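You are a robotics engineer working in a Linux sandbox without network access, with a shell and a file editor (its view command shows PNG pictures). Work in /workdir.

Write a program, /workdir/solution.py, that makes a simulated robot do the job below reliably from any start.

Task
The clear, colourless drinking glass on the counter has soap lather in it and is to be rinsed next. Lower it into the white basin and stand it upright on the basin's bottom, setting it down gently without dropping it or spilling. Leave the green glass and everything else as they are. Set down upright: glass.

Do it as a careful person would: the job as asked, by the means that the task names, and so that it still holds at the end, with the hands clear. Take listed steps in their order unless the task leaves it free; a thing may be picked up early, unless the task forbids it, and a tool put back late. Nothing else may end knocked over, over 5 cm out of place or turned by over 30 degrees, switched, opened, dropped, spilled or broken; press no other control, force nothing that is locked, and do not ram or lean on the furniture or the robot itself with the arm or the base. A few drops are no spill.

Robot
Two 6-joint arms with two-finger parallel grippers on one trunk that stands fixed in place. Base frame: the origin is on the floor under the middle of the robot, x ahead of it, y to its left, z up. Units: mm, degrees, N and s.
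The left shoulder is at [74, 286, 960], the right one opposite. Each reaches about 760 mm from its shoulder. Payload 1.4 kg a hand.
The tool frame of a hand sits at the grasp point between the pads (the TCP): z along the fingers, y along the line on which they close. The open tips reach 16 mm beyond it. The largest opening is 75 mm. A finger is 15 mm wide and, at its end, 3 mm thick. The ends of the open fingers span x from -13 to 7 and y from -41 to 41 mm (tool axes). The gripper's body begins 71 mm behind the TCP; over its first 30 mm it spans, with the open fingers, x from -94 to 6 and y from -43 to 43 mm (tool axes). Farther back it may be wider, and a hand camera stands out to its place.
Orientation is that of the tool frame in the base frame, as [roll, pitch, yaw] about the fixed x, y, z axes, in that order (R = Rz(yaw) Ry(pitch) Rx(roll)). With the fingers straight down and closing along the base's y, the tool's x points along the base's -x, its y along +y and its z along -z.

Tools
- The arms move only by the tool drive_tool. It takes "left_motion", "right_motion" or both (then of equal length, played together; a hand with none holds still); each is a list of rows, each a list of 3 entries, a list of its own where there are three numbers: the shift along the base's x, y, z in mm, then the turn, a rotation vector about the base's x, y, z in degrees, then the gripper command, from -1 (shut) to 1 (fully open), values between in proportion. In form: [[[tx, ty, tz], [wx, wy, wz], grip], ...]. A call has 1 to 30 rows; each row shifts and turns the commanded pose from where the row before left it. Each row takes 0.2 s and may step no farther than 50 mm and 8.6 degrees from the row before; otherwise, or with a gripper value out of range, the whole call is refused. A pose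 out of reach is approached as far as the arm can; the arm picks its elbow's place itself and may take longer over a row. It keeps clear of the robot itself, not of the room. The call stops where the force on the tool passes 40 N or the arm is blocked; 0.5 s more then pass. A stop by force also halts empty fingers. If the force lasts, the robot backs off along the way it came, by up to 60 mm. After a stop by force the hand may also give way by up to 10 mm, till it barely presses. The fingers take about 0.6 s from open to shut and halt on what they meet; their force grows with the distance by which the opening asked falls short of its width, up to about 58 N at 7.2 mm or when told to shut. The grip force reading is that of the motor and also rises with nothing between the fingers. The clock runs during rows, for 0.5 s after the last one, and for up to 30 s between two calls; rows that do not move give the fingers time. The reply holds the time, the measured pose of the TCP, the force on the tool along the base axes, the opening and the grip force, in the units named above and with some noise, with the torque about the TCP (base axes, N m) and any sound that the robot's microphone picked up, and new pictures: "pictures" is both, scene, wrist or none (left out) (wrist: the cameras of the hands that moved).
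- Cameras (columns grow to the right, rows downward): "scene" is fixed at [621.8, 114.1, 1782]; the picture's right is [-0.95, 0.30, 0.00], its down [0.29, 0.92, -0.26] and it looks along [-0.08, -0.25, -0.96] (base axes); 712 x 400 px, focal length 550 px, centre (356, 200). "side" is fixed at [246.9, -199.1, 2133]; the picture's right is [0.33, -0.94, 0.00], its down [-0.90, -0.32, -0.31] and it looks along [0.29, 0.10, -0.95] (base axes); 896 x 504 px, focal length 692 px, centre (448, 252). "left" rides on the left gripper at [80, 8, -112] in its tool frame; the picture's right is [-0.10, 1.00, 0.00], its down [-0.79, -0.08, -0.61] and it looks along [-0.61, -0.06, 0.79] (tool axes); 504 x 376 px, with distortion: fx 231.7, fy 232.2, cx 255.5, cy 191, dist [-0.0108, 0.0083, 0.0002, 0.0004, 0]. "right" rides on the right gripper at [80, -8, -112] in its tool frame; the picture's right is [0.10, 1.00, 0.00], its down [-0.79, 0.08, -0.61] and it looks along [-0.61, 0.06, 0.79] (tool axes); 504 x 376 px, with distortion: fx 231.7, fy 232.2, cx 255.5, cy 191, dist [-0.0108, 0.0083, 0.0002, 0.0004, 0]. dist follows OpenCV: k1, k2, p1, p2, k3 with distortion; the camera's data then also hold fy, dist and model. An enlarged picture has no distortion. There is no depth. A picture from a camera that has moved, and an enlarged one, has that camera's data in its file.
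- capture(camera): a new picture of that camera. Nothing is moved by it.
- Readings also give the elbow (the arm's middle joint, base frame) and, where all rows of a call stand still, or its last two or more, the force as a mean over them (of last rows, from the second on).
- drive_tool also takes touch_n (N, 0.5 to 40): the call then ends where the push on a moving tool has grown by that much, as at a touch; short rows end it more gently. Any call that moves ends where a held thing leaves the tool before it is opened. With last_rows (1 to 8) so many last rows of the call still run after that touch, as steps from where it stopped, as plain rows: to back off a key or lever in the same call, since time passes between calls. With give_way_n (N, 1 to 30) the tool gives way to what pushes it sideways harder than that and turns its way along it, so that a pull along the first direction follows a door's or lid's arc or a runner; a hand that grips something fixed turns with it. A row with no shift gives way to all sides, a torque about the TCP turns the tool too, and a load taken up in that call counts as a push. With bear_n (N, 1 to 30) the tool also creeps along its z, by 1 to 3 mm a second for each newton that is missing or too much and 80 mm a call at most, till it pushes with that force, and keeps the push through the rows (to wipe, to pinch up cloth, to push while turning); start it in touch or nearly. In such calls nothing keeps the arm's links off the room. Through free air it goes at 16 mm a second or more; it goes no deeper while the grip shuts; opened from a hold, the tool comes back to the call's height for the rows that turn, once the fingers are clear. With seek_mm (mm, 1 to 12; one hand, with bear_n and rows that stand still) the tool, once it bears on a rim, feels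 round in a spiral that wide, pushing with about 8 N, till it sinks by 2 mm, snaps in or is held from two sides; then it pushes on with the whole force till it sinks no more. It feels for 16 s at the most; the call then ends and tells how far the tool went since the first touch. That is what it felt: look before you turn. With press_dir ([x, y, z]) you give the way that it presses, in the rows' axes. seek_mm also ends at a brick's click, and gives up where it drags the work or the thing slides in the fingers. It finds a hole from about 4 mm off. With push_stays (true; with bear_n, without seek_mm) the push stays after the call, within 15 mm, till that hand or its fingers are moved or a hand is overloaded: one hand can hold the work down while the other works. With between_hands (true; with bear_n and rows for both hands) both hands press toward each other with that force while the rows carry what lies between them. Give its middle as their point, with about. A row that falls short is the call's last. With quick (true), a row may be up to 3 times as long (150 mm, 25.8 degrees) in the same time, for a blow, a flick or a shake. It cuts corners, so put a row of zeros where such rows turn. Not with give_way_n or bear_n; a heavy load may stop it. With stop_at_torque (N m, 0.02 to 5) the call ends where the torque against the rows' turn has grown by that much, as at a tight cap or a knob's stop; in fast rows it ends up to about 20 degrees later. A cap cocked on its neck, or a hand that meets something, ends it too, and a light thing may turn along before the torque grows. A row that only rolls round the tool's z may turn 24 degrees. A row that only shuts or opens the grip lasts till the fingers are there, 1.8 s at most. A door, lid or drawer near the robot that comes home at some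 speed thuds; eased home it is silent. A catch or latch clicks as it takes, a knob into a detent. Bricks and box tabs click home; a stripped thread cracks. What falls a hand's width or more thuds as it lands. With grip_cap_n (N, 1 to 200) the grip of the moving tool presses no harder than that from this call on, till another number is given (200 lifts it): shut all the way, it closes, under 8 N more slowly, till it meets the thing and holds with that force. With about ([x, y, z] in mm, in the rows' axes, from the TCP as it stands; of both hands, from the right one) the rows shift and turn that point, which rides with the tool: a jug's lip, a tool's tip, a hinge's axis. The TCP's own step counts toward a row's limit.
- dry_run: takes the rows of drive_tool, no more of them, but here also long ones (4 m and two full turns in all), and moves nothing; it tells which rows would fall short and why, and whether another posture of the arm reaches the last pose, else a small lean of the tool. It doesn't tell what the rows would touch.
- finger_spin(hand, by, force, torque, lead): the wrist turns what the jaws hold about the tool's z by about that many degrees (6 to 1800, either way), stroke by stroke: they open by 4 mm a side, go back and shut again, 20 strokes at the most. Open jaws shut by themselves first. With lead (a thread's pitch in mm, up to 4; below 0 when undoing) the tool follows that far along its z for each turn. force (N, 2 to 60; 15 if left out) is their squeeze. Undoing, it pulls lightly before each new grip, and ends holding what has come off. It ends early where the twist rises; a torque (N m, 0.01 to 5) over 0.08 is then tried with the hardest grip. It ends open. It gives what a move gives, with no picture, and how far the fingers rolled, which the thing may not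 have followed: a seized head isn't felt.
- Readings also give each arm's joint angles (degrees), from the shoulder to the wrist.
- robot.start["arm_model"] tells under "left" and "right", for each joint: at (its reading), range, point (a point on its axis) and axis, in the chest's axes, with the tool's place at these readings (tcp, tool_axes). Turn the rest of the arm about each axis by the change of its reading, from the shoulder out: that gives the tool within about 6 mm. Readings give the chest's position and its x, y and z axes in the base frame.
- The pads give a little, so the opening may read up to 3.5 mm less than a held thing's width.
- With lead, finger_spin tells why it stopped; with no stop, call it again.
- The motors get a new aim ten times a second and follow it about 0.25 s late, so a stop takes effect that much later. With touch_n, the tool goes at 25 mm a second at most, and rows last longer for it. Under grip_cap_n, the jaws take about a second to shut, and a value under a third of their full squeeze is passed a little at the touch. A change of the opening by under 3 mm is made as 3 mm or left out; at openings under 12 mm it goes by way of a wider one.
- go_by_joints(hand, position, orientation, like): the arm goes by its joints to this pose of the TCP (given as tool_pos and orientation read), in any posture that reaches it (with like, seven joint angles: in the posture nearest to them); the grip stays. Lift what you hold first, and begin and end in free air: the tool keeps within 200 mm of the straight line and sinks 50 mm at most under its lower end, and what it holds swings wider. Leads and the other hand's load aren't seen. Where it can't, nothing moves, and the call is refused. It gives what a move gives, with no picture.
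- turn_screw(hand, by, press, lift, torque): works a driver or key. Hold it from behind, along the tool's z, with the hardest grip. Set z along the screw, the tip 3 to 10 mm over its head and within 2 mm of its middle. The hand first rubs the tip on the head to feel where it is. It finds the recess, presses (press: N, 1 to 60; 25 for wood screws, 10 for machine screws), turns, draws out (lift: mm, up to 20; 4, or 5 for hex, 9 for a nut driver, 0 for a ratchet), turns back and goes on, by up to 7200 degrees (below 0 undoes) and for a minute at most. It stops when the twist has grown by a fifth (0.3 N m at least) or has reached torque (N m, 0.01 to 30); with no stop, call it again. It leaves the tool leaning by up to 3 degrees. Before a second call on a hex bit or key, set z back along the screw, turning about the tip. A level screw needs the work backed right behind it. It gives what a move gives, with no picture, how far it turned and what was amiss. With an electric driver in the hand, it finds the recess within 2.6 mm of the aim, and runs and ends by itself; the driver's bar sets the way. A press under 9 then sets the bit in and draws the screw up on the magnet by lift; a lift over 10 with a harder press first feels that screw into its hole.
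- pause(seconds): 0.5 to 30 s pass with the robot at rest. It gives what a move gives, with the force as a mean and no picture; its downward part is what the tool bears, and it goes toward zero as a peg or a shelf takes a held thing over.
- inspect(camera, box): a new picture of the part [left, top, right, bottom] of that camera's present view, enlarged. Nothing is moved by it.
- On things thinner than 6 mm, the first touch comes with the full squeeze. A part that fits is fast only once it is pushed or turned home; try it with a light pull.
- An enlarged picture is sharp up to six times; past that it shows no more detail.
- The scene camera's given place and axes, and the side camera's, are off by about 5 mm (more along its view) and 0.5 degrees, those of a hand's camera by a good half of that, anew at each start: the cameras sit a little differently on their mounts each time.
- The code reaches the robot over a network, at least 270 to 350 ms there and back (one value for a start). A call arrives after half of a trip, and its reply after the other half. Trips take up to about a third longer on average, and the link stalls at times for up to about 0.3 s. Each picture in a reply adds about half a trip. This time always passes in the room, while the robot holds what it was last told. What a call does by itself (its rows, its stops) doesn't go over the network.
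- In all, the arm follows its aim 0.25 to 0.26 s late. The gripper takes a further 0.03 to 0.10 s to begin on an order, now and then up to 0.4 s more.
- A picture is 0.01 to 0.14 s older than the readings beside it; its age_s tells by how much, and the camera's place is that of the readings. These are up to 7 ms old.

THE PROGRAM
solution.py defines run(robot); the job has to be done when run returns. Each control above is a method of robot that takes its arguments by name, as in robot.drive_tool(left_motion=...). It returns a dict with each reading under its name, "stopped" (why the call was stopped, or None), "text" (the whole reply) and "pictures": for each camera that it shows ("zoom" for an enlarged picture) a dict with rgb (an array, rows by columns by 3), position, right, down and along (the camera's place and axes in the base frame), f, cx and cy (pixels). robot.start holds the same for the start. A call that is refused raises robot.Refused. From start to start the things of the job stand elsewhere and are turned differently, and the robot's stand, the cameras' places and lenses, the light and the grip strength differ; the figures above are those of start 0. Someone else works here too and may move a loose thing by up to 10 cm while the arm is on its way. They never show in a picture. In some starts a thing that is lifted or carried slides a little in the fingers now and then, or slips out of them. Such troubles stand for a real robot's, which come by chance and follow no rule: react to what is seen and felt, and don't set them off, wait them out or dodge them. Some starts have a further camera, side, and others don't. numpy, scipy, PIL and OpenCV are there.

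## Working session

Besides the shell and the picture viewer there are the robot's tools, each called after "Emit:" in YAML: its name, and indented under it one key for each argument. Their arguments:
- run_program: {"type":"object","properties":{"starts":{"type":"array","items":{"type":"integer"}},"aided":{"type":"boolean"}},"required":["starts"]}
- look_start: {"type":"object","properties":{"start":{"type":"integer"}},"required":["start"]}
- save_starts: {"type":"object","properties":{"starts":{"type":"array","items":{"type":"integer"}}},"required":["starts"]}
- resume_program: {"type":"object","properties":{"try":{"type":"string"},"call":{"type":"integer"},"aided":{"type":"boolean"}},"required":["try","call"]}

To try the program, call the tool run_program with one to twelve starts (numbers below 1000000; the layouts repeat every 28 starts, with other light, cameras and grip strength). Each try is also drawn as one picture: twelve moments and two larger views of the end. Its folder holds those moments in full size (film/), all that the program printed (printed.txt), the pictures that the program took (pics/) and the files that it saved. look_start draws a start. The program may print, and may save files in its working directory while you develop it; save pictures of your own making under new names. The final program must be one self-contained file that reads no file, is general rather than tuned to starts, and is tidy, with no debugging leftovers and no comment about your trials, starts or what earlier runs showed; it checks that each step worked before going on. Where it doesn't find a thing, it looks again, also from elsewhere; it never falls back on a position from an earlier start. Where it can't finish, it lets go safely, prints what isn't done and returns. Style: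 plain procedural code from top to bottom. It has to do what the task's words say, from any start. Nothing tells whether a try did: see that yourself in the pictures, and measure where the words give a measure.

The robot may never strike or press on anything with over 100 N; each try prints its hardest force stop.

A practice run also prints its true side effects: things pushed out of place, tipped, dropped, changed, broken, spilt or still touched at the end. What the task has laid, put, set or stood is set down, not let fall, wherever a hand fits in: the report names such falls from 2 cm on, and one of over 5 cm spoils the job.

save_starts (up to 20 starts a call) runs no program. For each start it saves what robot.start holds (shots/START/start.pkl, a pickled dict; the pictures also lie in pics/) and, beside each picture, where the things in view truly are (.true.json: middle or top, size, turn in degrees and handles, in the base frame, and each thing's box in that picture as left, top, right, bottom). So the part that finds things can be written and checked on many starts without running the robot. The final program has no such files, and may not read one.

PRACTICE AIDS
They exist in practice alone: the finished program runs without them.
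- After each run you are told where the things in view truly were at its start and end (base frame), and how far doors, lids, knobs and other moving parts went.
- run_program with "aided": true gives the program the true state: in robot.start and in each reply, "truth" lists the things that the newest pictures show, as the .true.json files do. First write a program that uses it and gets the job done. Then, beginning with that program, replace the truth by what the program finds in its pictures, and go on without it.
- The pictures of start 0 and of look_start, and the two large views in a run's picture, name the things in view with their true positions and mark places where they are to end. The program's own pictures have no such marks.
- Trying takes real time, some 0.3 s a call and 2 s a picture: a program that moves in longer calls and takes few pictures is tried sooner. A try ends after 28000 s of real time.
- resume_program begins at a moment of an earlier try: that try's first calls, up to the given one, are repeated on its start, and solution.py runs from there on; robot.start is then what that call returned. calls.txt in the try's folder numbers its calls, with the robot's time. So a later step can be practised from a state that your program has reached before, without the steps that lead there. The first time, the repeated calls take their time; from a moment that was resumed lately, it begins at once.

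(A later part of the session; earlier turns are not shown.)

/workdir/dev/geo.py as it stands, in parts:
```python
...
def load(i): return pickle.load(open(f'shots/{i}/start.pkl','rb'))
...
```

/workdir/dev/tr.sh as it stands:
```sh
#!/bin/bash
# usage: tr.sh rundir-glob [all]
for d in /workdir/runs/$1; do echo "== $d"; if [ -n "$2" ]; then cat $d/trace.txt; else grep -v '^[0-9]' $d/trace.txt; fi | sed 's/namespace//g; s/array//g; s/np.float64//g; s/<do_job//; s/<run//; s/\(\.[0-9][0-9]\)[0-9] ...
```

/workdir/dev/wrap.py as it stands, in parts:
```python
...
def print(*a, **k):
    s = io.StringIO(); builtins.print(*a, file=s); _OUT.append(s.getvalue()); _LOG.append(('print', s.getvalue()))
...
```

Emit:
run_program:
  starts: [67,71,56,57,59,62]
  aided: true

```text
start 67: the program ran to its end; ended at 263 s after 124 calls; force stops 0; side effects: none; picture: runs/017_start67/film.png
truly, at the start (base frame, mm): glass middle [666.0, -378.0, 862.0], turned 0.0 degrees; basin middle [667.0, 53.0, 719.0], turned -90.0 degrees; microfibre cloth middle [534.0, -277.0, 827.0], its own corners [[467.0, -198.0, 821.0], [465.0, -211.0, 823.0], [461.0, -209.0, 827.0], [472.0, -201.0, 831.0]], 27% lying open; notice card middle [477.0, -470.0, 820.0], turned -90.0 degrees; glass middle [686.0, -228.0, 857.0], turned -80.0 degrees
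truly, at the end (base frame, mm): glass middle [674.0, 93.0, 719.0], turned 68.0 degrees; basin middle [667.0, 53.0, 719.0], turned -90.0 degrees; microfibre cloth middle [534.0, -277.0, 827.0], its own corners [[467.0, -198.0, 821.0], [465.0, -211.0, 823.0], [461.0, -209.0, 827.0], [472.0, -201.0, 831.0]], 27% lying open; notice card middle [477.0, -470.0, 820.0], turned -90.0 degrees
truly, parts that move: drain stopper turns from 0 (shut) to 90 (open) degrees: 90 at the start, 90 to 90 on the way, 90 at the end; tap lever turns from 0 (shut) to 25 (open) degrees: -0 at the start, -0 to -0 on the way, -0 at the end; temperature lever turns from -45 (shut) to 45 (open) degrees: -3 at the start, -3 to -3 on the way, -3 at the end; socket lid turns from 0 (shut) to 100 (open) degrees: -0 at the start, -0 to -0 on the way, -0 at the end; foam soap pump slides from 0 (shut) to 15 (open) mm: -0 at the start, -0 to -0 on the way, -0 at the end
INJ offset [-47.2 -18.6   0. ]
Trying again: the glass is not where it was.
INJ drop right 0.10710033380929405
Trying again: the glass slipped out of the fingers.
INJ drop left 0.05
Trying again: the glass slipped out of the fingers.
The clear glass stands upright in the basin.

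start 71: the program ran to its end; ended at 148 s after 65 calls; force stops 0; side effects: glass clear broken; spilled 4 ml or g; glass clear was dropped, not set down; something was spilt; picture: runs/017_start71/film.png
truly, at the start (base frame, mm): glass middle [695.0, -380.0, 862.0], turned -160.0 degrees; basin middle [717.0, 103.0, 719.0], turned -90.0 degrees; microfibre cloth middle [584.0, -227.0, 827.0], its own corners [[517.0, -148.0, 821.0], [515.0, -161.0, 823.0], [511.0, -159.0, 827.0], [522.0, -151.0, 831.0]], 27% lying open; notice card middle [527.0, -420.0, 820.0], turned -90.0 degrees; glass middle [736.0, -191.0, 857.0], turned -80.0 degrees
truly, at the end (base frame, mm): glass middle [7840.0, -902.0, -59959.0], turned -159.0 degrees; basin middle [717.0, 103.0, 719.0], turned -90.0 degrees; notice card middle [527.0, -420.0, 820.0], turned -90.0 degrees; microfibre cloth middle [584.0, -227.0, 827.0], its own corners [[517.0, -148.0, 821.0], [515.0, -161.0, 823.0], [511.0, -159.0, 827.0], [522.0, -151.0, 831.0]], 27% lying open
truly, parts that move: drain stopper turns from 0 (shut) to 90 (open) degrees: 90 at the start, 90 to 90 on the way, 90 at the end; tap lever turns from 0 (shut) to 25 (open) degrees: -0 at the start, -0 to -0 on the way, -0 at the end; temperature lever turns from -45 (shut) to 45 (open) degrees: -3 at the start, -3 to -3 on the way, -3 at the end; foam soap pump slides from 0 (shut) to 15 (open) mm: -0 at the start, -0 to -0 on the way, -0 at the end; socket lid turns from 0 (shut) to 100 (open) degrees: -0 at the start, -0 to -0 on the way, -0 at the end; dish soap pump slides from 0 (shut) to 15 (open) mm: -0 at the start, -0 to -0 on the way, -0 at the end; brown hair clip wing turns from 0 (shut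) to 50 (open) degrees: -0 at the start, -0 to -0 on the way, -0 at the end
INJ offset [-47.4  77.3   0. ]
Trying again: the glass is not where it was.
INJ drop right 0.8202851497572413
Trying again: the glass slipped out of the fingers.
Not done: the clear glass is not known to stand in the basin, because it is not seen standing on the counter or in the basin.

start 56: the program ran to its end; ended at 244 s after 112 calls; force stops 0; side effects: none; picture: runs/017_start56/film.png
truly, at the start (base frame, mm): glass middle [706.0, -319.0, 862.0], turned 35.0 degrees; basin middle [667.0, 103.0, 719.0], turned -90.0 degrees; microfibre cloth middle [534.0, -227.0, 827.0], its own corners [[467.0, -148.0, 821.0], [465.0, -161.0, 823.0], [461.0, -159.0, 827.0], [472.0, -151.0, 831.0]], 27% lying open; notice card middle [477.0, -420.0, 820.0], turned -90.0 degrees; glass middle [686.0, -191.0, 857.0], turned -80.0 degrees; drain stopper middle [628.0, 102.0, 669.0], turned to 90.0 degrees (shut 0.0, open 90.0)
truly, at the end (base frame, mm): glass middle [668.0, 145.0, 719.0], turned 70.0 degrees; basin middle [667.0, 103.0, 719.0], turned -90.0 degrees; notice card middle [477.0, -420.0, 820.0], turned -90.0 degrees; microfibre cloth middle [534.0, -227.0, 827.0], its own corners [[467.0, -148.0, 821.0], [465.0, -161.0, 823.0], [461.0, -159.0, 827.0], [472.0, -151.0, 831.0]], 27% lying open
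truly, parts that move: drain stopper turns from 0 (shut) to 90 (open) degrees: 90 at the start, 90 to 90 on the way, 90 at the end; tap lever turns from 0 (shut) to 25 (open) degrees: -0 at the start, -0 to -0 on the way, -0 at the end; temperature lever turns from -45 (shut) to 45 (open) degrees: -3 at the start, -3 to -3 on the way, -3 at the end; foam soap pump slides from 0 (shut) to 15 (open) mm: -0 at the start, -0 to -0 on the way, -0 at the end; socket lid turns from 0 (shut) to 100 (open) degrees: -0 at the start, -0 to -0 on the way, -0 at the end; left cupboard door turns from 0 (shut) to 90 (open) degrees: 0 at the start, 0 to 0 on the way, 0 at the end
INJ offset [-64.2  23.6   0. ]
Trying again: the glass is not where it was.
INJ drop right 0.1741607594965095
Trying again: the glass slipped out of the fingers.
INJ drop left 0.05
Trying again: the glass slipped out of the fingers.
The clear glass stands upright in the basin.

start 57: the program ran to its end; ended at 213 s after 97 calls; force stops 0; side effects: glass clear tipped; glass clear was dropped, not set down; picture: runs/017_start57/film.png
truly, at the start (base frame, mm): glass middle [670.0, -399.0, 862.0], turned -117.0 degrees; basin middle [667.0, 103.0, 719.0], turned -90.0 degrees; microfibre cloth middle [534.0, -227.0, 827.0], its own corners [[467.0, -148.0, 821.0], [465.0, -161.0, 823.0], [461.0, -159.0, 827.0], [472.0, -151.0, 831.0]], 27% lying open; notice card middle [477.0, -420.0, 820.0], turned -90.0 degrees; glass middle [686.0, -170.0, 857.0], turned -80.0 degrees
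truly, at the end (base frame, mm): glass middle [600.0, 97.0, 711.0], turned -161.0 degrees; basin middle [667.0, 103.0, 719.0], turned -90.0 degrees; notice card middle [477.0, -420.0, 820.0], turned -90.0 degrees; microfibre cloth middle [513.0, -206.0, 827.0], its own corners [[448.0, -128.0, 821.0], [445.0, -140.0, 823.0], [441.0, -139.0, 827.0], [453.0, -130.0, 831.0]], 27% lying open
truly, parts that move: drain stopper turns from 0 (shut) to 90 (open) degrees: 90 at the start, 88.6 to 90 on the way, 88.6 at the end; tap lever turns from 0 (shut) to 25 (open) degrees: -0 at the start, -0 to -0 on the way, -0 at the end; temperature lever turns from -45 (shut) to 45 (open) degrees: -3 at the start, -3 to -3 on the way, -3 at the end; socket lid turns from 0 (shut) to 100 (open) degrees: -0 at the start, -0 to -0 on the way, -0 at the end; foam soap pump slides from 0 (shut) to 15 (open) mm: -0 at the start, -0 to -0 on the way, -0 at the end; dish soap pump slides from 0 (shut) to 15 (open) mm: -0 at the start, -0 to -0 on the way, -0 at the end; brown hair clip wing turns from 0 (shut) to 50 (open) degrees: -0 at the start, -0 to -0 on the way, -0 at the end
INJ offset [-72.8 -10.2   0. ]
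Trying again: the glass is not where it was.
INJ drop right 0.2428443093557407
Trying again: the glass did not come to rest where it should.
Trying again: the glass slipped out of the fingers.
Not done: the clear glass is not known to stand in the basin, because it is not seen standing on the counter or in the basin.

start 59: the program ran to its end; ended at 163 s after 69 calls; force stops 0; side effects: none; picture: runs/017_start59/film.png
truly, at the start (base frame, mm): glass middle [690.0, -335.0, 862.0], turned 129.0 degrees; basin middle [667.0, 103.0, 719.0], turned -90.0 degrees; microfibre cloth middle [534.0, -227.0, 827.0], its own corners [[467.0, -148.0, 821.0], [465.0, -161.0, 823.0], [461.0, -159.0, 827.0], [472.0, -151.0, 831.0]], 27% lying open; notice card middle [477.0, -420.0, 820.0], turned -90.0 degrees; glass middle [686.0, -175.0, 857.0], turned -80.0 degrees
truly, at the end (base frame, mm): glass middle [483.0, -147.0, 868.0], turned 129.0 degrees; basin middle [667.0, 103.0, 719.0], turned -90.0 degrees; notice card middle [477.0, -420.0, 820.0], turned -90.0 degrees; microfibre cloth middle [534.0, -227.0, 827.0], its own corners [[467.0, -149.0, 821.0], [465.0, -161.0, 822.0], [461.0, -160.0, 825.0], [472.0, -152.0, 823.0]], 27% lying open
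truly, parts that move: drain stopper turns from 0 (shut) to 90 (open) degrees: 90 at the start, 90 to 90 on the way, 90 at the end; tap lever turns from 0 (shut) to 25 (open) degrees: -0 at the start, -0 to -0 on the way, -0 at the end; temperature lever turns from -45 (shut) to 45 (open) degrees: -3 at the start, -3 to -3 on the way, -3 at the end; socket lid turns from 0 (shut) to 100 (open) degrees: -0 at the start, -0 to -0 on the way, -0 at the end; foam soap pump slides from 0 (shut) to 15 (open) mm: -0 at the start, -0 to -0 on the way, -0 at the end; dish soap pump slides from 0 (shut) to 15 (open) mm: -0 at the start, -0 to -0 on the way, -0 at the end; brown hair clip wing turns from 0 (shut) to 50 (open) degrees: -0 at the start, -0 to -0 on the way, -0 at the end
INJ offset [-11.7 -65.6   0. ]
Trying again: the glass is not where it was.
INJ drop right 0.8091672094780376
Trying again: the glass slipped out of the fingers.
Not done: the clear glass is not known to stand in the basin, because it is not seen standing on the counter or in the basin.

start 62: the program ran to its end; ended at 226 s after 106 calls; force stops 0; side effects: none; picture: runs/017_start62/film.png
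truly, at the start (base frame, mm): glass middle [633.0, -399.0, 862.0], turned 172.0 degrees; basin middle [667.0, 103.0, 719.0], turned -90.0 degrees; microfibre cloth middle [534.0, -227.0, 827.0], its own corners [[467.0, -148.0, 821.0], [465.0, -161.0, 823.0], [461.0, -159.0, 827.0], [472.0, -151.0, 831.0]], 27% lying open; notice card middle [477.0, -420.0, 820.0], turned -90.0 degrees; glass middle [686.0, -191.0, 857.0], turned -80.0 degrees
truly, at the end (base frame, mm): glass middle [674.0, 158.0, 720.0], turned -164.0 degrees; basin middle [667.0, 103.0, 719.0], turned -90.0 degrees; notice card middle [477.0, -420.0, 820.0], turned -90.0 degrees; microfibre cloth middle [534.0, -227.0, 827.0], its own corners [[467.0, -148.0, 821.0], [465.0, -161.0, 823.0], [461.0, -159.0, 827.0], [472.0, -151.0, 831.0]], 27% lying open
truly, parts that move: drain stopper turns from 0 (shut) to 90 (open) degrees: 90 at the start, 90 to 90 on the way, 90 at the end; tap lever turns from 0 (shut) to 25 (open) degrees: -0 at the start, -0 to -0 on the way, -0 at the end; temperature lever turns from -45 (shut) to 45 (open) degrees: -3 at the start, -3 to -3 on the way, -3 at the end; socket lid turns from 0 (shut) to 100 (open) degrees: -0 at the start, -0 to -0 on the way, -0 at the end; foam soap pump slides from 0 (shut) to 15 (open) mm: -0 at the start, -0 to -0 on the way, -0 at the end; left cupboard door turns from 0 (shut) to 90 (open) degrees: 0 at the start, 0 to 0 on the way, 0 at the end
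INJ offset [-95.9  14.4   0. ]
Trying again: the glass is not where it was.
INJ drop right 0.5188546810417237
Trying again: the glass slipped out of the fingers.
INJ drop left 0.05
Trying again: the glass slipped out of the fingers.
The clear glass stands upright in the basin.
```

View /workdir/runs/017_start59/film.png

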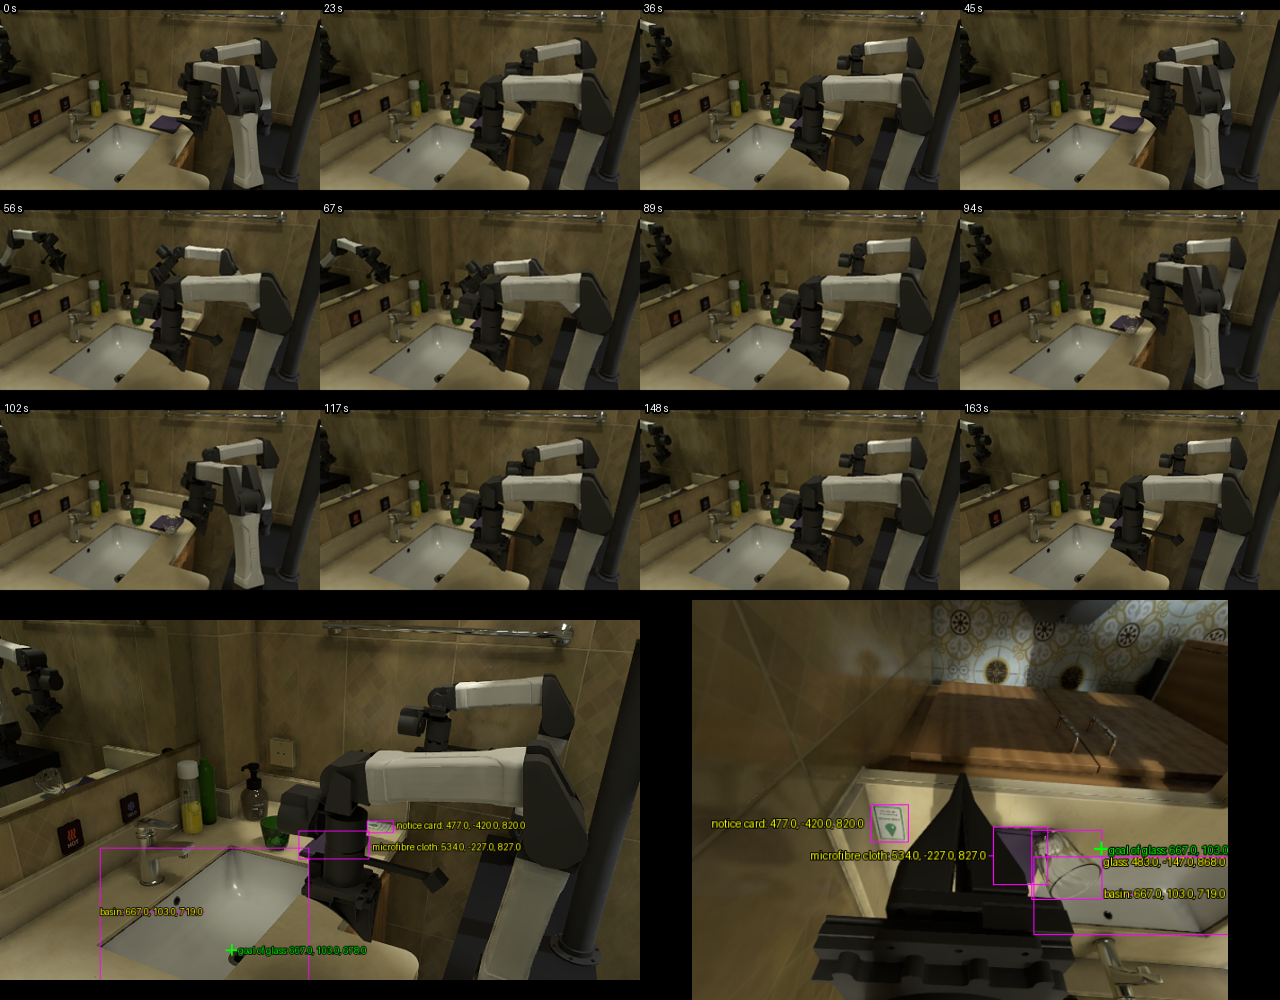

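```bash
cd /workdir && for s in 71 57 59; do dev/tr.sh 017_start$s all | awk '/INJ drop/{f=1} f' | cut -c1-170 | head -42; echo ------; done
```

```text
INJ drop right 0.82
32 t74 r carry<carry_to_front<relay 4 [ 538.4 -153.7 948.2] Fz -0.7 w 0.0 el 96.4 [([7840, -902, -59959], 14, -60012)] crash
33 t76 r move<carry<carry 8 [ 508.6 -108.1 954.7] Fz 0.6 w 0.0 el 106.9 [([7840, -902, -59959], 14, -60012)] 
Trying again: the glass slipped out of the fingers.
34 t80 r move<travel<step_aside 16 [ 270.6 -300.3 1003.1] Fz 1.3 w 0.0 el 104.8 [([7840, -902, -59959], 14, -60012)] 
35 capture scene [([7840, -902, -59959], 14, -60012)]
36 inspect scene [([7840, -902, -59959], 14, -60012)]
rings [(0.61, ([ 699.7, -101.5, 926.5]), ([ 0.2, -1.2]), 1)] 38.7 [61]
rings [(0.6, ([ 727.9, -176.2, 889. ]), ([ 0.1, -0.8]), 1)] 41.5 [59 36 27]
37 t86 l move<travel<new_pictures 10 [268.8 39.2 992. ] Fz -2.6 w 0.0 el 79.1 [([7840, -902, -59959], 14, -60012)] 
38 t87 r move<travel<new_pictures 4 [ 321.8 -234.1 990. ] Fz -2.9 w 0.0 el 95.0 [([7840, -902, -59959], 14, -60012)] 
39 capture scene [([7840, -902, -59959], 14, -60012)]
40 inspect scene [([7840, -902, -59959], 14, -60012)]
rings [(0.57, ([698.9, -99.4, 927.2]), ([ 0.2, -1.7]), 1)] 38.7 [57 27]
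rings [(0.58, ([ 726.5, -172.5, 890.5]), ([ 0.7, -1.7]), 1)] 41.5 [57 31 31]
41 inspect scene [([7840, -902, -59959], 14, -60012)]
rings [(0.39, ([ 966.6, -461.1, 856.8]), ([-0.1, 3.3]), 0)] 38.7 [38 31 27]
42 inspect scene [([7840, -902, -59959], 14, -60012)]
rings [(0.36, ([911.7, 47.6, 903.2]), ([ 0.1, -4.2]), 0)] 38.7 [35 32]
43 t95 l move<travel<stands_in_basin 11 [524.7 206.9 997.8] Fz -2.7 w 0.0 el 47.3 [([7840, -902, -59959], 14, -60012)] 
44 capture left [([7840, -902, -59959], 14, -60012)]
45 inspect left [([7840, -902, -59959], 14, -60012)]
rings [(0.24, ([650.1, 124.5, 709.9]), ([ 0.8, 22.8]), 0)] 38.7 [24 21 19 18 17 16 14 14 13 12]
46 t100 l move<travel<stands_in_basin 6 [484.5 95.5 997.9] Fz -3.1 w 0.0 el 46.2 [([7840, -902, -59959], 14, -60012)] 
47 capture left [([7840, -902, -59959], 14, -60012)]
48 inspect left [([7840, -902, -59959], 14, -60012)]
rings [(0.19, ([806.9, 89.9, 782.7]), ([ 3.1, -0.2]), 0)] 38.7 [19 18 16 16 15 15 15 14 14 14]
49 t105 l move<travel<step_aside 11 [267.7 299.9 999.5] Fz 2.0 w 0.0 el 104.9 [([7840, -902, -59959], 14, -60012)] 
50 t108 r move<travel<search_by_hand 11 [ 609.5 -356.3 1018.9] Fz -6.3 w 0.0 el 37.0 [([7840, -902, -59959], 14, -60012)] 
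51 capture right [([7840, -902, -59959], 14, -60012)]
rings [(0.38, ([ 818. , -331.2, 919.9]), ([-3.7, 7.2]), 0)] 38.7 [37 37 37 36 35 35 34 33 33 33]
52 t112 r move<travel<search_by_hand 5 [ 592. -226.5 1017.3] Fz 3.8 w 0.0 el 48.3 [([7840, -902, -59959], 14, -60012)] 
53 capture right [([7840, -902, -59959], 14, -60012)]
rings [(0.52, ([ 751. , -195.5, 877.7]), ([-3. , 5.6]), 0.91)] 38.7 [52 52 51 50 49 45 39 35 35 35]
54 t117 r move<travel<search_by_hand 6 [ 519.8 -363.1 1019.9] Fz 2.1 w 0.0 el 78.5 [([7840, -902, -59959], 14, -60012)] 
55 capture right [([7840, -902, -59959], 14, -60012)]
rings [(0.46, ([ 667.3, -297. , 932.7]), ([-5.5, -0.6]), 0)] 38.7 [46 42 30 30 26 26 24 24 24 23]
56 t122 r move<travel<search_by_hand 6 [ 524.4 -216.3 1018.1] Fz -1.6 w 0.0 el 76.3 [([7840, -902, -59959], 14, -60012)] 
57 capture right [([7840, -902, -59959], 14, -60012)]
rings [(0.35, ([ 548.6, -169.4, 984.5]), ([19.3, -2.3]), 0)] 38.7 [35 32 30 28 27 27 27 27 27 26]
58 t127 r move<travel<search_by_hand 7 [ 474.9 -50.9 1015.9] Fz -2.4 w 0.0 el 72.4 [([7840, -902, -59959], 14, -60012)] 
59 capture right [([7840, -902, -59959], 14, -60012)]
------
INJ drop right 0.24
35 t78 r carry<carry_to_front<relay 4 [ 613.3 -297.4 905.6] Fz -1.6 w 12.2 el 73.2 [([595, -328, 862], 0, 820)] REACH 
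36 t82 r move<carry<carry 15 [448.9 -88. 929.4] Fz -1.3 w 1.9 el 105.9 [([454, -115, 886], 6, 839)] 
37 t86 r move<carry<carry 15 [439.3 192.9 944.7] Fz 0.4 w 1.9 el 16.6 [([460, 188, 909], 5, 863)] 
38 t87 r move<settle<carry 3 [438.1 191.6 938.5] Fz -0.3 w 1.9 el 16.6 [([457, 184, 897], 6, 850)] REACH 
39 t88 r move<settle<carry 2 [437.5 190.3 925.3] Fz -3.5 w 1.9 el 15.5 [([457, 183, 889], 6, 841)] 
40 t89 r move<carry<carry 5 [437. 189.8 920.2] Fz -2.9 w 1.9 el 16.5 [([453, 178, 876], 7, 828)] REACH 
41 t90 r lower_to_rest<set_down<relay 3 [436.8 189.9 912.9] Fz -4.5 w 1.9 el 16.0 [([453, 178, 870], 7, 821)] 
42 t92 r lower_to_rest<set_down<relay 3 [435.8 189.1 917.2] Fz -5.4 w 1.9 el 28.9 [([448, 172, 871], 7, 822)] 
43 t93 r lower_to_rest<set_down<relay 3 [437.8 191.2 922.7] Fz -1.4 w 1.9 el 27.3 [([451, 176, 877], 6, 829)] 
44 t95 r lower_to_rest<set_down<relay 3 [437.2 190.3 914.2] Fz -3.2 w 1.9 el 31.9 [([451, 176, 869], 7, 821)] 
45 t96 r lower_to_rest<set_down<relay 3 [437.4 191. 911. ] Fz -1.4 w 1.9 el 34.0 [([451, 177, 866], 7, 818)] 
46 t98 r lower_to_rest<set_down<relay 3 [438.8 192.8 908.4] Fz 2.3 w 1.9 el 37.2 [([453, 180, 864], 6, 817)] 
47 t99 r lower_to_rest<set_down<relay 3 [438.9 192.9 907.1] Fz 1.0 w 1.9 el 40.3 [([454, 180, 864], 5, 817)] 
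rest 25.39
Trying again: the glass did not come to rest where it should.
48 t100 r move<put_back<attempt 2 [435.1 186.6 914.3] Fz -1.5 w 1.9 el 19.4 [([456, 184, 895], 5, 848)] 
49 t101 r move<put_back<attempt 3 [436.3 188.3 913.4] Fz -1.9 w 1.9 el 19.5 [([452, 179, 883], 6, 835)] REACH 
50 t102 r move<put_back<attempt 3 [437.5 188.3 931.7] Fz -0.2 w 1.9 el 18.2 [([448, 172, 881], 7, 833)] REACH 
51 t104 r move<put_back<attempt 22 [436.9 187.4 930.7] Fz -0.8 w 1.9 el 17.8 [([451, 177, 888], 7, 840)] REACH 
52 t105 r move<put_back<attempt 30 [436.6 187.9 928.8] Fz -0.8 w 1.9 el 17.6 [([451, 177, 886], 7, 837)] REACH 
53 t108 r move<put_back<attempt 15 [512.9 9.6 917.3] Fz -0.3 w 1.9 el 72.9 [([519, -13, 874], 7, 826)] 
54 t110 r move<settle<carry 30 [437.1 173.4 916.1] Fz -1.5 w 1.9 el 18.3 [([466, 176, 903], 7, 855)] REACH 
55 t111 r move<settle<carry 1 [439.1 174.4 911.5] Fz -4.0 w 1.9 el 16.6 [([465, 175, 892], 8, 843)] 
56 t112 r move<settle<carry 30 [440.2 177.7 926.3] Fz -2.5 w 1.9 el 18.1 [([459, 166, 876], 10, 826)] REACH 
57 t116 r move<settle<carry 14 [502.4 16.9 922.5] Fz -0.8 w 1.9 el 74.1 [([514, -3, 879], 7, 830)] 
58 t118 r move<settle<carry 30 [435.9 173.6 917.4] Fz -1.8 w 1.9 el 16.7 [([468, 181, 899], 7, 851)] REACH 
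59 t119 r move<settle<carry 2 [444.6 168.6 947.8] Fz -1.8 w 1.9 el 32.5 [([466, 165, 904], 6, 856)] 
60 t120 r move<settle<carry 30 [434.8 169.5 909.2] Fz -1.9 w 1.9 el 18.0 [([467, 172, 890], 8, 841)] REACH 
61 t124 r move<settle<carry 13 [490.8 22. 911.5] Fz -5.2 w 1.9 el 75.8 [([509, 5, 863], 1, 819)] 
62 t126 r move<settle<carry 30 [431. 167. 912.2] Fz -1.7 w 1.9 el 16.3 [([469, 184, 894], 3, 850)] REACH 
63 t127 r move<settle<carry 2 [440.9 161.8 937.6] Fz 0.9 w 1.9 el 32.3 [([469, 169, 900], 3, 854)] 
64 t128 r move<carry<carry 30 [435.2 162.7 913.6] Fz -1.6 w 1.9 el 16.3 [([470, 172, 884], 4, 839)] REACH 
65 t135 r move<carry<carry 30 [509.9 -13.7 905.5] Fz -0.9 w 1.9 el 81.6 [([533, -27, 863], 3, 819)] 
66 t140 r move<carry<carry 25 [ 561. -139.4 900.5] Fz 0.9 w 0.0 el 87.8 [([600, 97, 711], 78, 647)] stopped in row 20 (right hand): the held thing left the tool; the comm
Trying again: the glass slipped out of the fingers.
67 t145 r move<travel<step_aside 18 [ 267.9 -317.1 988.2] Fz 0.8 w 0.0 el 103.9 [([600, 97, 711], 78, 647)] 
68 capture scene [([600, 97, 711], 78, 647)]
69 inspect scene [([600, 97, 711], 78, 647)]
rings [(0.57, ([ 700.5, -171.6, 899.5]), ([0.3, 2.5]), 1)] 38.7 [56 22]
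rings [(0.57, ([ 697.4, -148. , 910. ]), ([-0.6, -0.1]), 1)] 41.5 [57 27 24]
70 t150 l move<travel<new_pictures 9 [266.3 73.3 989.5] Fz -2.4 w 0.0 el 83.9 [([600, 97, 711], 78, 647)] 
------
INJ drop right 0.80
34 t82 r carry<carry_to_front<relay 4 [ 484.6 -150.7 938.9] Fz -1.5 w 0.0 el 105.6 [([483, -147, 868], 18, 811)] 
35 t85 r move<carry<carry 8 [ 448. -114.9 954. ] Fz 0.0 w 0.0 el 117.6 [([483, -147, 868], 18, 811)] 
Trying again: the glass slipped out of the fingers.
36 t89 r move<travel<step_aside 16 [ 272.9 -301.7 1002.1] Fz -1.5 w 0.0 el 104.4 [([483, -147, 868], 18, 811)] 
37 capture scene [([483, -147, 868], 18, 811)]
38 inspect scene [([483, -147, 868], 18, 811)]
rings [(0.43, ([ 788.7, -287.8, 875.1]), ([-0., -0.]), 0)] 38.7 [43 19]
rings [(0.43, ([ 840.3, -373.2, 831.4]), ([-0. , -0.1]), 0)] 41.5 [42 25 23]
39 t94 l move<travel<new_pictures 10 [269.6 42.8 989.9] Fz -2.2 w 0.0 el 81.0 [([483, -147, 868], 18, 811)] 
40 t96 r move<travel<new_pictures 6 [ 292.9 -164.7 991.6] Fz -2.1 w 0.0 el 96.2 [([483, -147, 868], 18, 811)] 
41 capture scene [([483, -147, 868], 18, 811)]
42 inspect scene [([483, -147, 868], 18, 811)]
rings [(0.7, ([635.6, -82.5, 939.1]), ([ 0.7, -2. ]), 1)] 38.7 [70 23 19]
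rings [(0.71, ([ 676. , -152.8, 900.1]), ([ 0.7, -1.9]), 1)] 41.5 [70 26 25]
43 inspect scene [([483, -147, 868], 18, 811)]
rings [(0.57, ([ 496.2, -167.7, 874.6]), ([-2.5, 8.5]), 0)] 38.7 [56 27 25]
44 inspect scene [([483, -147, 868], 18, 811)]
rings [(0.57, ([ 502.7, -185.7, 877.5]), ([0. , 8.2]), 0)] 38.7 [57 46]
45 inspect scene [([483, -147, 868], 18, 811)]
rings [(0.39, ([ 426.9, -226.2, 903.3]), ([0.1, 2.1]), 0)] 38.7 [38 22]
46 inspect scene [([483, -147, 868], 18, 811)]
rings [(0.46, ([ 485.6, -148.2, 880.5]), ([-0.1, -0.6]), 0)] 38.7 [45 17 14]
47 t106 l move<travel<stands_in_basin 11 [532.2 187. 997.4] Fz -2.7 w 0.0 el 45.5 [([483, -147, 868], 18, 811)] 
48 capture left [([483, -147, 868], 18, 811)]
49 inspect left [([483, -147, 868], 18, 811)]
rings [(0.38, ([583.4, 145.1, 750.1]), ([18. , 16.2]), 0)] 38.7 [37 33 33 30 29 24 23 20 20 20]
50 t111 l move<travel<stands_in_basin 6 [491.8 93.4 999.3] Fz 3.1 w 0.0 el 45.6 [([483, -147, 868], 18, 811)] 
51 capture left [([483, -147, 868], 18, 811)]
52 inspect left [([483, -147, 868], 18, 811)]
rings [(0.23, ([598.2, 129. , 756.1]), ([ 7.8, -2.6]), 0)] 38.7 [23 22 21 21 20 19 19 18 18 17]
53 t117 l move<travel<step_aside 11 [267. 299.7 999.5] Fz 2.4 w 0.0 el 106.4 [([483, -147, 868], 18, 811)] 
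54 t120 r move<travel<search_by_hand 13 [ 604.8 -359.8 1018.1] Fz -3.2 w 0.0 el 40.7 [([483, -147, 868], 18, 811)] 
55 capture right [([483, -147, 868], 18, 811)]
rings [(0.41, ([ 790.8, -307.2, 910.7]), ([-8. , -5.5]), 0)] 38.7 [41 39 38 37 37 37 36 34 34 34]
56 t125 r move<travel<search_by_hand 6 [ 596. -224.2 1019. ] Fz -1.2 w 0.0 el 47.0 [([483, -147, 868], 18, 811)] 
57 capture right [([483, -147, 868], 18, 811)]
rings [(0.68, ([ 669.9, -178.6, 903.1]), ([2.9, 1.4]), 0.88)] 38.7 [68 66 66 66 59 59 56 51 43 40]
58 t131 r move<travel<search_by_hand 7 [ 464.5 -358.7 1020.3] Fz 1.8 w 0.0 el 93.9 [([483, -147, 868], 18, 811)] 
59 capture right [([483, -147, 868], 18, 811)]
rings [(0.43, ([ 613.8, -270.3, 933.3]), ([-4.9, -1.8]), 0.02)] 38.7 [43 42 29 28 27 27 26 26 25 24]
60 t136 r move<travel<search_by_hand 6 [ 471.3 -219.1 1018.7] Fz 1.0 w 0.0 el 92.2 [([483, -147, 868], 18, 811)] 
------
```

```bash
cd /workdir && python3 - <<'EOF'
import pickle,numpy as np
np.set_printoptions(precision=0,suppress=True,linewidth=200)
L=[l for l in pickle.load(open('runs/017_start57/log.pkl','rb')) if l[0]!='print']
for i,(n,kw,r) in enumerate(L,1):
    if 22<=i<=42 and n=='drive_tool':
        print(i,np.array(r['right_joint angles']),np.array(r['right_tool_pos']),np.array(r['right_orientation']), [x for x in r['text'].split('\n') if 'reach' in x or 'joint' in x.lower() and 'angles' not in x][:1])
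st=pickle.load(open('shots/57/start.pkl','rb'))
print(st['arm_model']['right']['range'])
EOF
dev/tr.sh 017_start57 | head -30 | grep -v rings | cut -c1-200
```

```text
24 [-4. 58.  0. 38. 40. 97.  1.] [ 684. -364.  927.] [-174.   44.  175.] ["right joints allow a turn about the tool's z of: [120.0, -120.0]"]
26 [-4. 58.  0. 42. 37. 97.  1.] [ 682. -364.  904.] [-174.   42.  175.] ["right joints allow a turn about the tool's z of: [120.0, -120.0]"]
27 [-4. 58.  0. 48. 30. 97.  1.] [ 684. -364.  884.] [-174.   43.  175.] ["right joints allow a turn about the tool's z of: [120.0, -120.0]"]
28 [-4. 59.  0. 48. 31. 97.  1.] [ 684. -364.  876.] [-174.   42.  175.] ["right joints allow a turn about the tool's z of: [120.0, -120.0]"]
29 [-4. 59.  0. 48. 31. 97.  1.] [ 682. -365.  875.] [-174.   42.  175.] ["right joints allow a turn about the tool's z of: [120.0, -120.0]"]
30 [-4. 58.  0. 49. 30. 96.  1.] [ 684. -363.  880.] [-174.   43.  175.] ["right joints allow a turn about the tool's z of: [120.0, -120.0]"]
31 [-4. 58.  0. 49. 30. 97.  1.] [ 685. -365.  882.] [-174.   43.  175.] ["right joints allow a turn about the tool's z of: [120.0, -120.0]"]
32 [-4. 61.  0. 38. 41. 96.  1.] [ 679. -363.  901.] [-174.   40.  175.] ["right joints allow a turn about the tool's z of: [120.0, -120.0]"]
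33 [-4. 59.  0. 38. 40. 97.  1.] [ 684. -365.  924.] [-174.   43.  175.] ["right joints allow a turn about the tool's z of: [120.0, -120.0]"]
34 [  3.  40.   0.  73.  27. 102.   7.] [ 619. -298.  912.] [-174.   41.  175.] ["right joints allow a turn about the tool's z of: [110.0, -120.0]"]
35 [  3.  40.   0.  73.  28. 101.   7.] [ 613. -297.  906.] [-174.   39.  175.] ["right hand out of reach, approached as far as the arm can: row 1 (row 1: the arm can't take that pose from this posture; short by 0.0 mm and 5.0 degrees)"]
36 [ 31.  14.   0. 106.  21.  98.   2.] [449. -88. 929.] [-174.   39. -152.] ["right joints allow a turn about the tool's z of: [120.0, -120.0]"]
37 [54. 66.  0. 17. 56. 96.  1.] [439. 193. 945.] [-174.   41. -127.] ["right joints allow a turn about the tool's z of: [120.0, 0.0]"]
38 [54. 67.  0. 17. 56. 96.  1.] [438. 192. 938.] [-174.   40. -127.] ['right hand out of reach, approached as far as the arm can: row 1 (row 1: the arm is stretched; short by 29.0 mm and 1.0 degrees)']
39 [54. 69.  0. 16. 57. 97.  0.] [438. 190. 925.] [-174.   39. -126.] ["right joints allow a turn about the tool's z of: [120.0, -120.0]"]
40 [54. 69.  0. 16. 57. 97.  1.] [437. 190. 920.] [-174.   38. -127.] ['right hand out of reach, approached as far as the arm can: row 1 (row 1: the arm is stretched; short by 10.0 mm and 3.0 degrees)']
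41 [54. 70.  0. 16. 57. 97.  1.] [437. 190. 913.] [-174.   38. -126.] ["right joints allow a turn about the tool's z of: [120.0, -120.0]"]
42 [54. 63.  0. 29. 50. 97.  1.] [436. 189. 917.] [-174.   39. -126.] ["right joints allow a turn about the tool's z of: [120.0, -120.0]"]
[[-148.0, 173.0], [-88.0, 118.0], [0.0, 0.0], [2.0, 175.0], [-88.0, 88.0], [2.0, 178.0], [-118.0, 118.0]]
== /workdir/runs/017_start57
fits [(([-7.8, -7.3]), ([-3. , -1.2, 0. ]), 0.67), (([-7.4, 1.2]), ([-1.8, -1.5, 0.7]), 0.69), (([-7. , 1.9]), ([-1.7, -1.5, 0.6]), 0.69), (([-8.6, 2.3]), ([-3.1, -1.4, 0.9]), 0.67), (([-7.2
basin [672. 103. -0.3] [664.4 116. -0.3] 0.69
INJ offset [-72.8 -10.2 0. ]
plan 10 60 (heading=(-62.3), slope=42, side=-1) 28.39 48
pinch right (heading=(-9.35), slope=42, side=1)
see right want [ 609.9 -390.5 921. ] got [ 623.6 -399.1 931.6]
pinch right (heading=(-9.98), slope=45, side=1)
see right want [ 609.9 -390.5 921. ] got [ 672.9 -396.9 892.3]
Trying again: the glass is not where it was.
plan 10 60 (heading=(-62.3), slope=42, side=-1) 28.39 48
pinch right (heading=(-7.38), slope=54, side=1)
see right want [ 682.7 -380.6 920.9] got [ 672.8 -398.8 889.1]
pinch right (heading=(-9.16), slope=48, side=1)
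route [([ 675.8, -399. , 889.3]), ([ 458.1, -125.9, 889.3]), ([459.6, 162.1, 889.3])] 40.0
INJ drop right 0.24
```

```bash
cd /workdir && python3 - <<'EOF'
import pickle,numpy as np
np.set_printoptions(precision=1,suppress=True,linewidth=200)
L=[l for l in pickle.load(open('runs/017_start57/log.pkl','rb')) if l[0]!='print']
for i in (34,35,36,37,38,39,40,41,42):
    n,kw,r=L[i-1]
    rows=kw['right_motion']
    print(i,'sum',np.sum([x[0] for x in rows],0),np.sum([x[1] for x in rows],0),'first',np.array(rows[0][0]),np.array(rows[0][1]), 'pos',r['right_tool_pos'])
print(L[34][2]['text'])
print(L[36][2]['text'])
EOF
grep -l REACH runs/01[46]*/trace.txt; grep -c REACH runs/017*/trace.txt; grep REACH runs/017_start{56,62,67}/trace.txt | cut -c1-150
```

```text
34 sum [-60.7  71.2 -10.8] [ 0.5  1.2 -0.2] first [-15.   18.2  -9.2] [ 0.3  1.3 -0.2] pos [619.2, -297.7, 911.9]
35 sum [0. 0. 0.] [0. 0. 0.] first [0. 0. 0.] [0. 0. 0.] pos [613.3, -297.4, 905.6]
36 sum [-176.5  209.3    0.4] [ 0.6 -1.  33.6] first [-20.8  17.9 -12.2] [0.5 2.5 3.6] pos [448.9, -88.0, 929.4]
37 sum [-14.7 282.7  -1.8] [ 0.6  0.9 25.7] first [ 5.9 25.5  5. ] [-1.5  3.1  1.5] pos [439.3, 192.9, 944.7]
38 sum [ 1.  -2.3 22.1] [ 1.3 -1.6 -0.6] first [ 2.   1.1 30.6] [ 0.7 -0.7 -0.2] pos [438.1, 191.6, 938.5]
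39 sum [ 1.  -0.5  4.7] [ 0.5 -0.7 -0.3] first [ 1.  -0.5  4.7] [ 0.5 -0.7 -0.3] pos [437.5, 190.3, 925.3]
40 sum [  0.3  -1.3 -27.8] [-0.2  0.5 -0.4] first [  2.6   1.6 -11.4] [-3.   2.2 -0.1] pos [437.0, 189.8, 920.2]
41 sum [ 0.  0. -5.] [0. 0. 0.] first [ 0.   0.  -2.5] [0. 0. 0.] pos [436.8, 189.9, 912.9]
42 sum [ 0.1 -0.1 -5. ] [0. 0. 0.] first [ 0.1 -0.  -2.5] [0. 0. 0.] pos [435.8, 189.1, 917.2]
clock: 78.0
left_tool_pos: [265.5, 301.4, 999.3]
left_orientation: [179.8, -1.7, 178.3]
left_force: [1.4, -0.1, -0.2]
left_mean force: [1.52, -0.72, 0.62]
left_wrist_torque: [0.01, -0.02, 0.06]
left_grip_width: 0.0
left_finger_force: 44.9
left_joint angles: [0.2, -3.3, 0.0, 103.7, 81.3, 90.3, -1.5]
left_elbow: [65.0, 300.1, 1224.0]
right_tool_pos: [613.3, -297.4, 905.6]
right_orientation: [-173.9, 39.4, 174.8]
right_force: [-4.9, -0.8, -1.6]
right_mean force: [-4.27, -0.51, -1.15]
right_wrist_torque: [0.03, 0.05, 0.02]
right_grip_width: 12.2
right_finger_force: 0.1
right_joint angles: [3.2, 40.2, 0.0, 73.2, 28.2, 101.4, 6.6]
right_elbow: [249.9, -289.9, 1162.0]
right hand out of reach, approached as far as the arm can: row 1 (row 1: the arm can't take that pose from this posture; short by 0.0 mm and 5.0 degrees)
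right joints allow a turn about the tool's z of: [110.0, -120.0]
chest position: [-0.0, 0.1, 960.0]
chest axes: [[1.0, 0.0, 0.0], [0.0, 1.0, 0.0], [0.0, 0.0, 1.0]]
clock: 85.6
left_tool_pos: [265.4, 301.4, 999.3]
left_orientation: [179.8, -1.7, 178.3]
left_force: [1.8, -0.2, 0.3]
left_wrist_torque: [0.0, 0.01, 0.01]
left_grip_width: 0.0
left_finger_force: 44.3
left_joint angles: [0.2, -3.3, 0.0, 103.7, 81.3, 90.3, -1.5]
left_elbow: [65.0, 300.1, 1224.0]
right_tool_pos: [439.3, 192.9, 944.7]
right_orientation: [-174.2, 41.0, -126.8]
right_force: [-2.2, -4.0, 0.4]
right_wrist_torque: [0.12, 0.01, -0.02]
right_grip_width: 1.9
right_finger_force: 59.1
right_joint angles: [54.1, 66.5, 0.0, 16.6, 56.0, 96.4, 0.7]
right_elbow: [214.0, -88.1, 1065.0]
right joints allow a turn about the tool's z of: [120.0, 0.0]
chest position: [-0.0, 0.1, 960.0]
chest axes: [[1.0, 0.0, 0.0], [0.0, 1.0, 0.0], [0.0, 0.0, 1.0]]
runs/017_start56/trace.txt:0
runs/017_start57/trace.txt:13
runs/017_start59/trace.txt:0
runs/017_start62/trace.txt:0
runs/017_start67/trace.txt:0
runs/017_start71/trace.txt:0
```

```bash
cd /workdir && dev/tr.sh 017_start59 all | tail -22 | cut -c1-150; ls runs/017_start59/pics | tail -22; python3 - <<'EOF'
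import pickle
L=[l for l in pickle.load(open('/workdir/runs/017_start57/log.pkl','rb')) if l[0]!='print']
print([k for k in L[34][2] if not k.startswith(('left_','right_'))])
EOF
```

```text
rings [(0.41, ([ 790.8, -307.2, 910.7]), ([-8. , -5.5]), 0)] 38.7 [41 39 38 37 37 37 36 34 34 34]
56 t125 r move<travel<search_by_hand 6 [ 596. -224.2 1019. ] Fz -1.2 w 0.0 el 47.0 [([483, -147, 868], 18, 811)] 
57 capture right [([483, -147, 868], 18, 811)]
rings [(0.68, ([ 669.9, -178.6, 903.1]), ([2.9, 1.4]), 0.88)] 38.7 [68 66 66 66 59 59 56 51 43 40]
58 t131 r move<travel<search_by_hand 7 [ 464.5 -358.7 1020.3] Fz 1.8 w 0.0 el 93.9 [([483, -147, 868], 18, 811)] 
59 capture right [([483, -147, 868], 18, 811)]
rings [(0.43, ([ 613.8, -270.3, 933.3]), ([-4.9, -1.8]), 0.02)] 38.7 [43 42 29 28 27 27 26 26 25 24]
60 t136 r move<travel<search_by_hand 6 [ 471.3 -219.1 1018.7] Fz 1.0 w 0.0 el 92.2 [([483, -147, 868], 18, 811)] 
61 capture right [([483, -147, 868], 18, 811)]
rings [(0.83, ([ 476.7, -134.5, 908.5]), ([-2.8, 16.9]), 0)] 38.7 [83 82 81 60 55 51 51 43 38 35]
62 t141 r move<travel<search_by_hand 7 [ 420.4 -55.6 1014.8] Fz -2.2 w 0.0 el 87.8 [([483, -147, 868], 18, 811)] 
63 capture right [([483, -147, 868], 18, 811)]
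rings [(0.79, ([ 485.8, -131.4, 908. ]), ([-2.9, 17.7]), 0)] 38.7 [79 78 69 68 62 58 52 51 50 50]
64 t148 r move<travel<step_aside 14 [ 267.7 -301.7 1001.9] Fz 1.2 w 0.0 el 105.2 [([483, -147, 868], 18, 811)] 
65 t151 l move<travel<search_by_hand 12 [ 422. 162.9 1012.9] Fz -2.0 w 0.0 el 101.1 [([483, -147, 868], 18, 811)] 
66 capture left [([483, -147, 868], 18, 811)]
rings [(0.4, ([465.1, 217.6, 975.2]), ([16.2, -0.5]), 0)] 38.7 [39 35 34 28 28 28 27 27 26 26]
67 t157 l move<travel<search_by_hand 10 [ 531.3 407.7 1018. ] Fz -3.7 w 0.0 el 74.1 [([483, -147, 868], 18, 811)] 
68 capture left [([483, -147, 868], 18, 811)]
rings [(0.51, ([668.1, 513. , 932.4]), ([2.2, 3.2]), 0)] 38.7 [51 48 41 36 34 25 25 25 25 24]
Not done: the clear glass is not known to stand in the basin, because it is not seen standing on the counter or in the basin.
69 t163 l move<travel<step_aside 11 [ 266.5 297.8 1000.6] Fz 1.2 w 0.0 el 106.4 [([483, -147, 868], 18, 811)] 
062_left.json
062_left.png
063_zoom.json
063_zoom.png
066_left.json
066_left.png
067_zoom.json
067_zoom.png
071_right.json
071_right.png
074_right.json
074_right.png
076_right.json
076_right.png
079_right.json
079_right.png
081_right.json
081_right.png
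085_left.json
085_left.png
088_left.json
088_left.png
['stopped', 'text', 'clock', 'right hand out of reach, approached as far as the arm can', "right joints allow a turn about the tool's z of", 'chest position', 'chest axes', 'truth']
```

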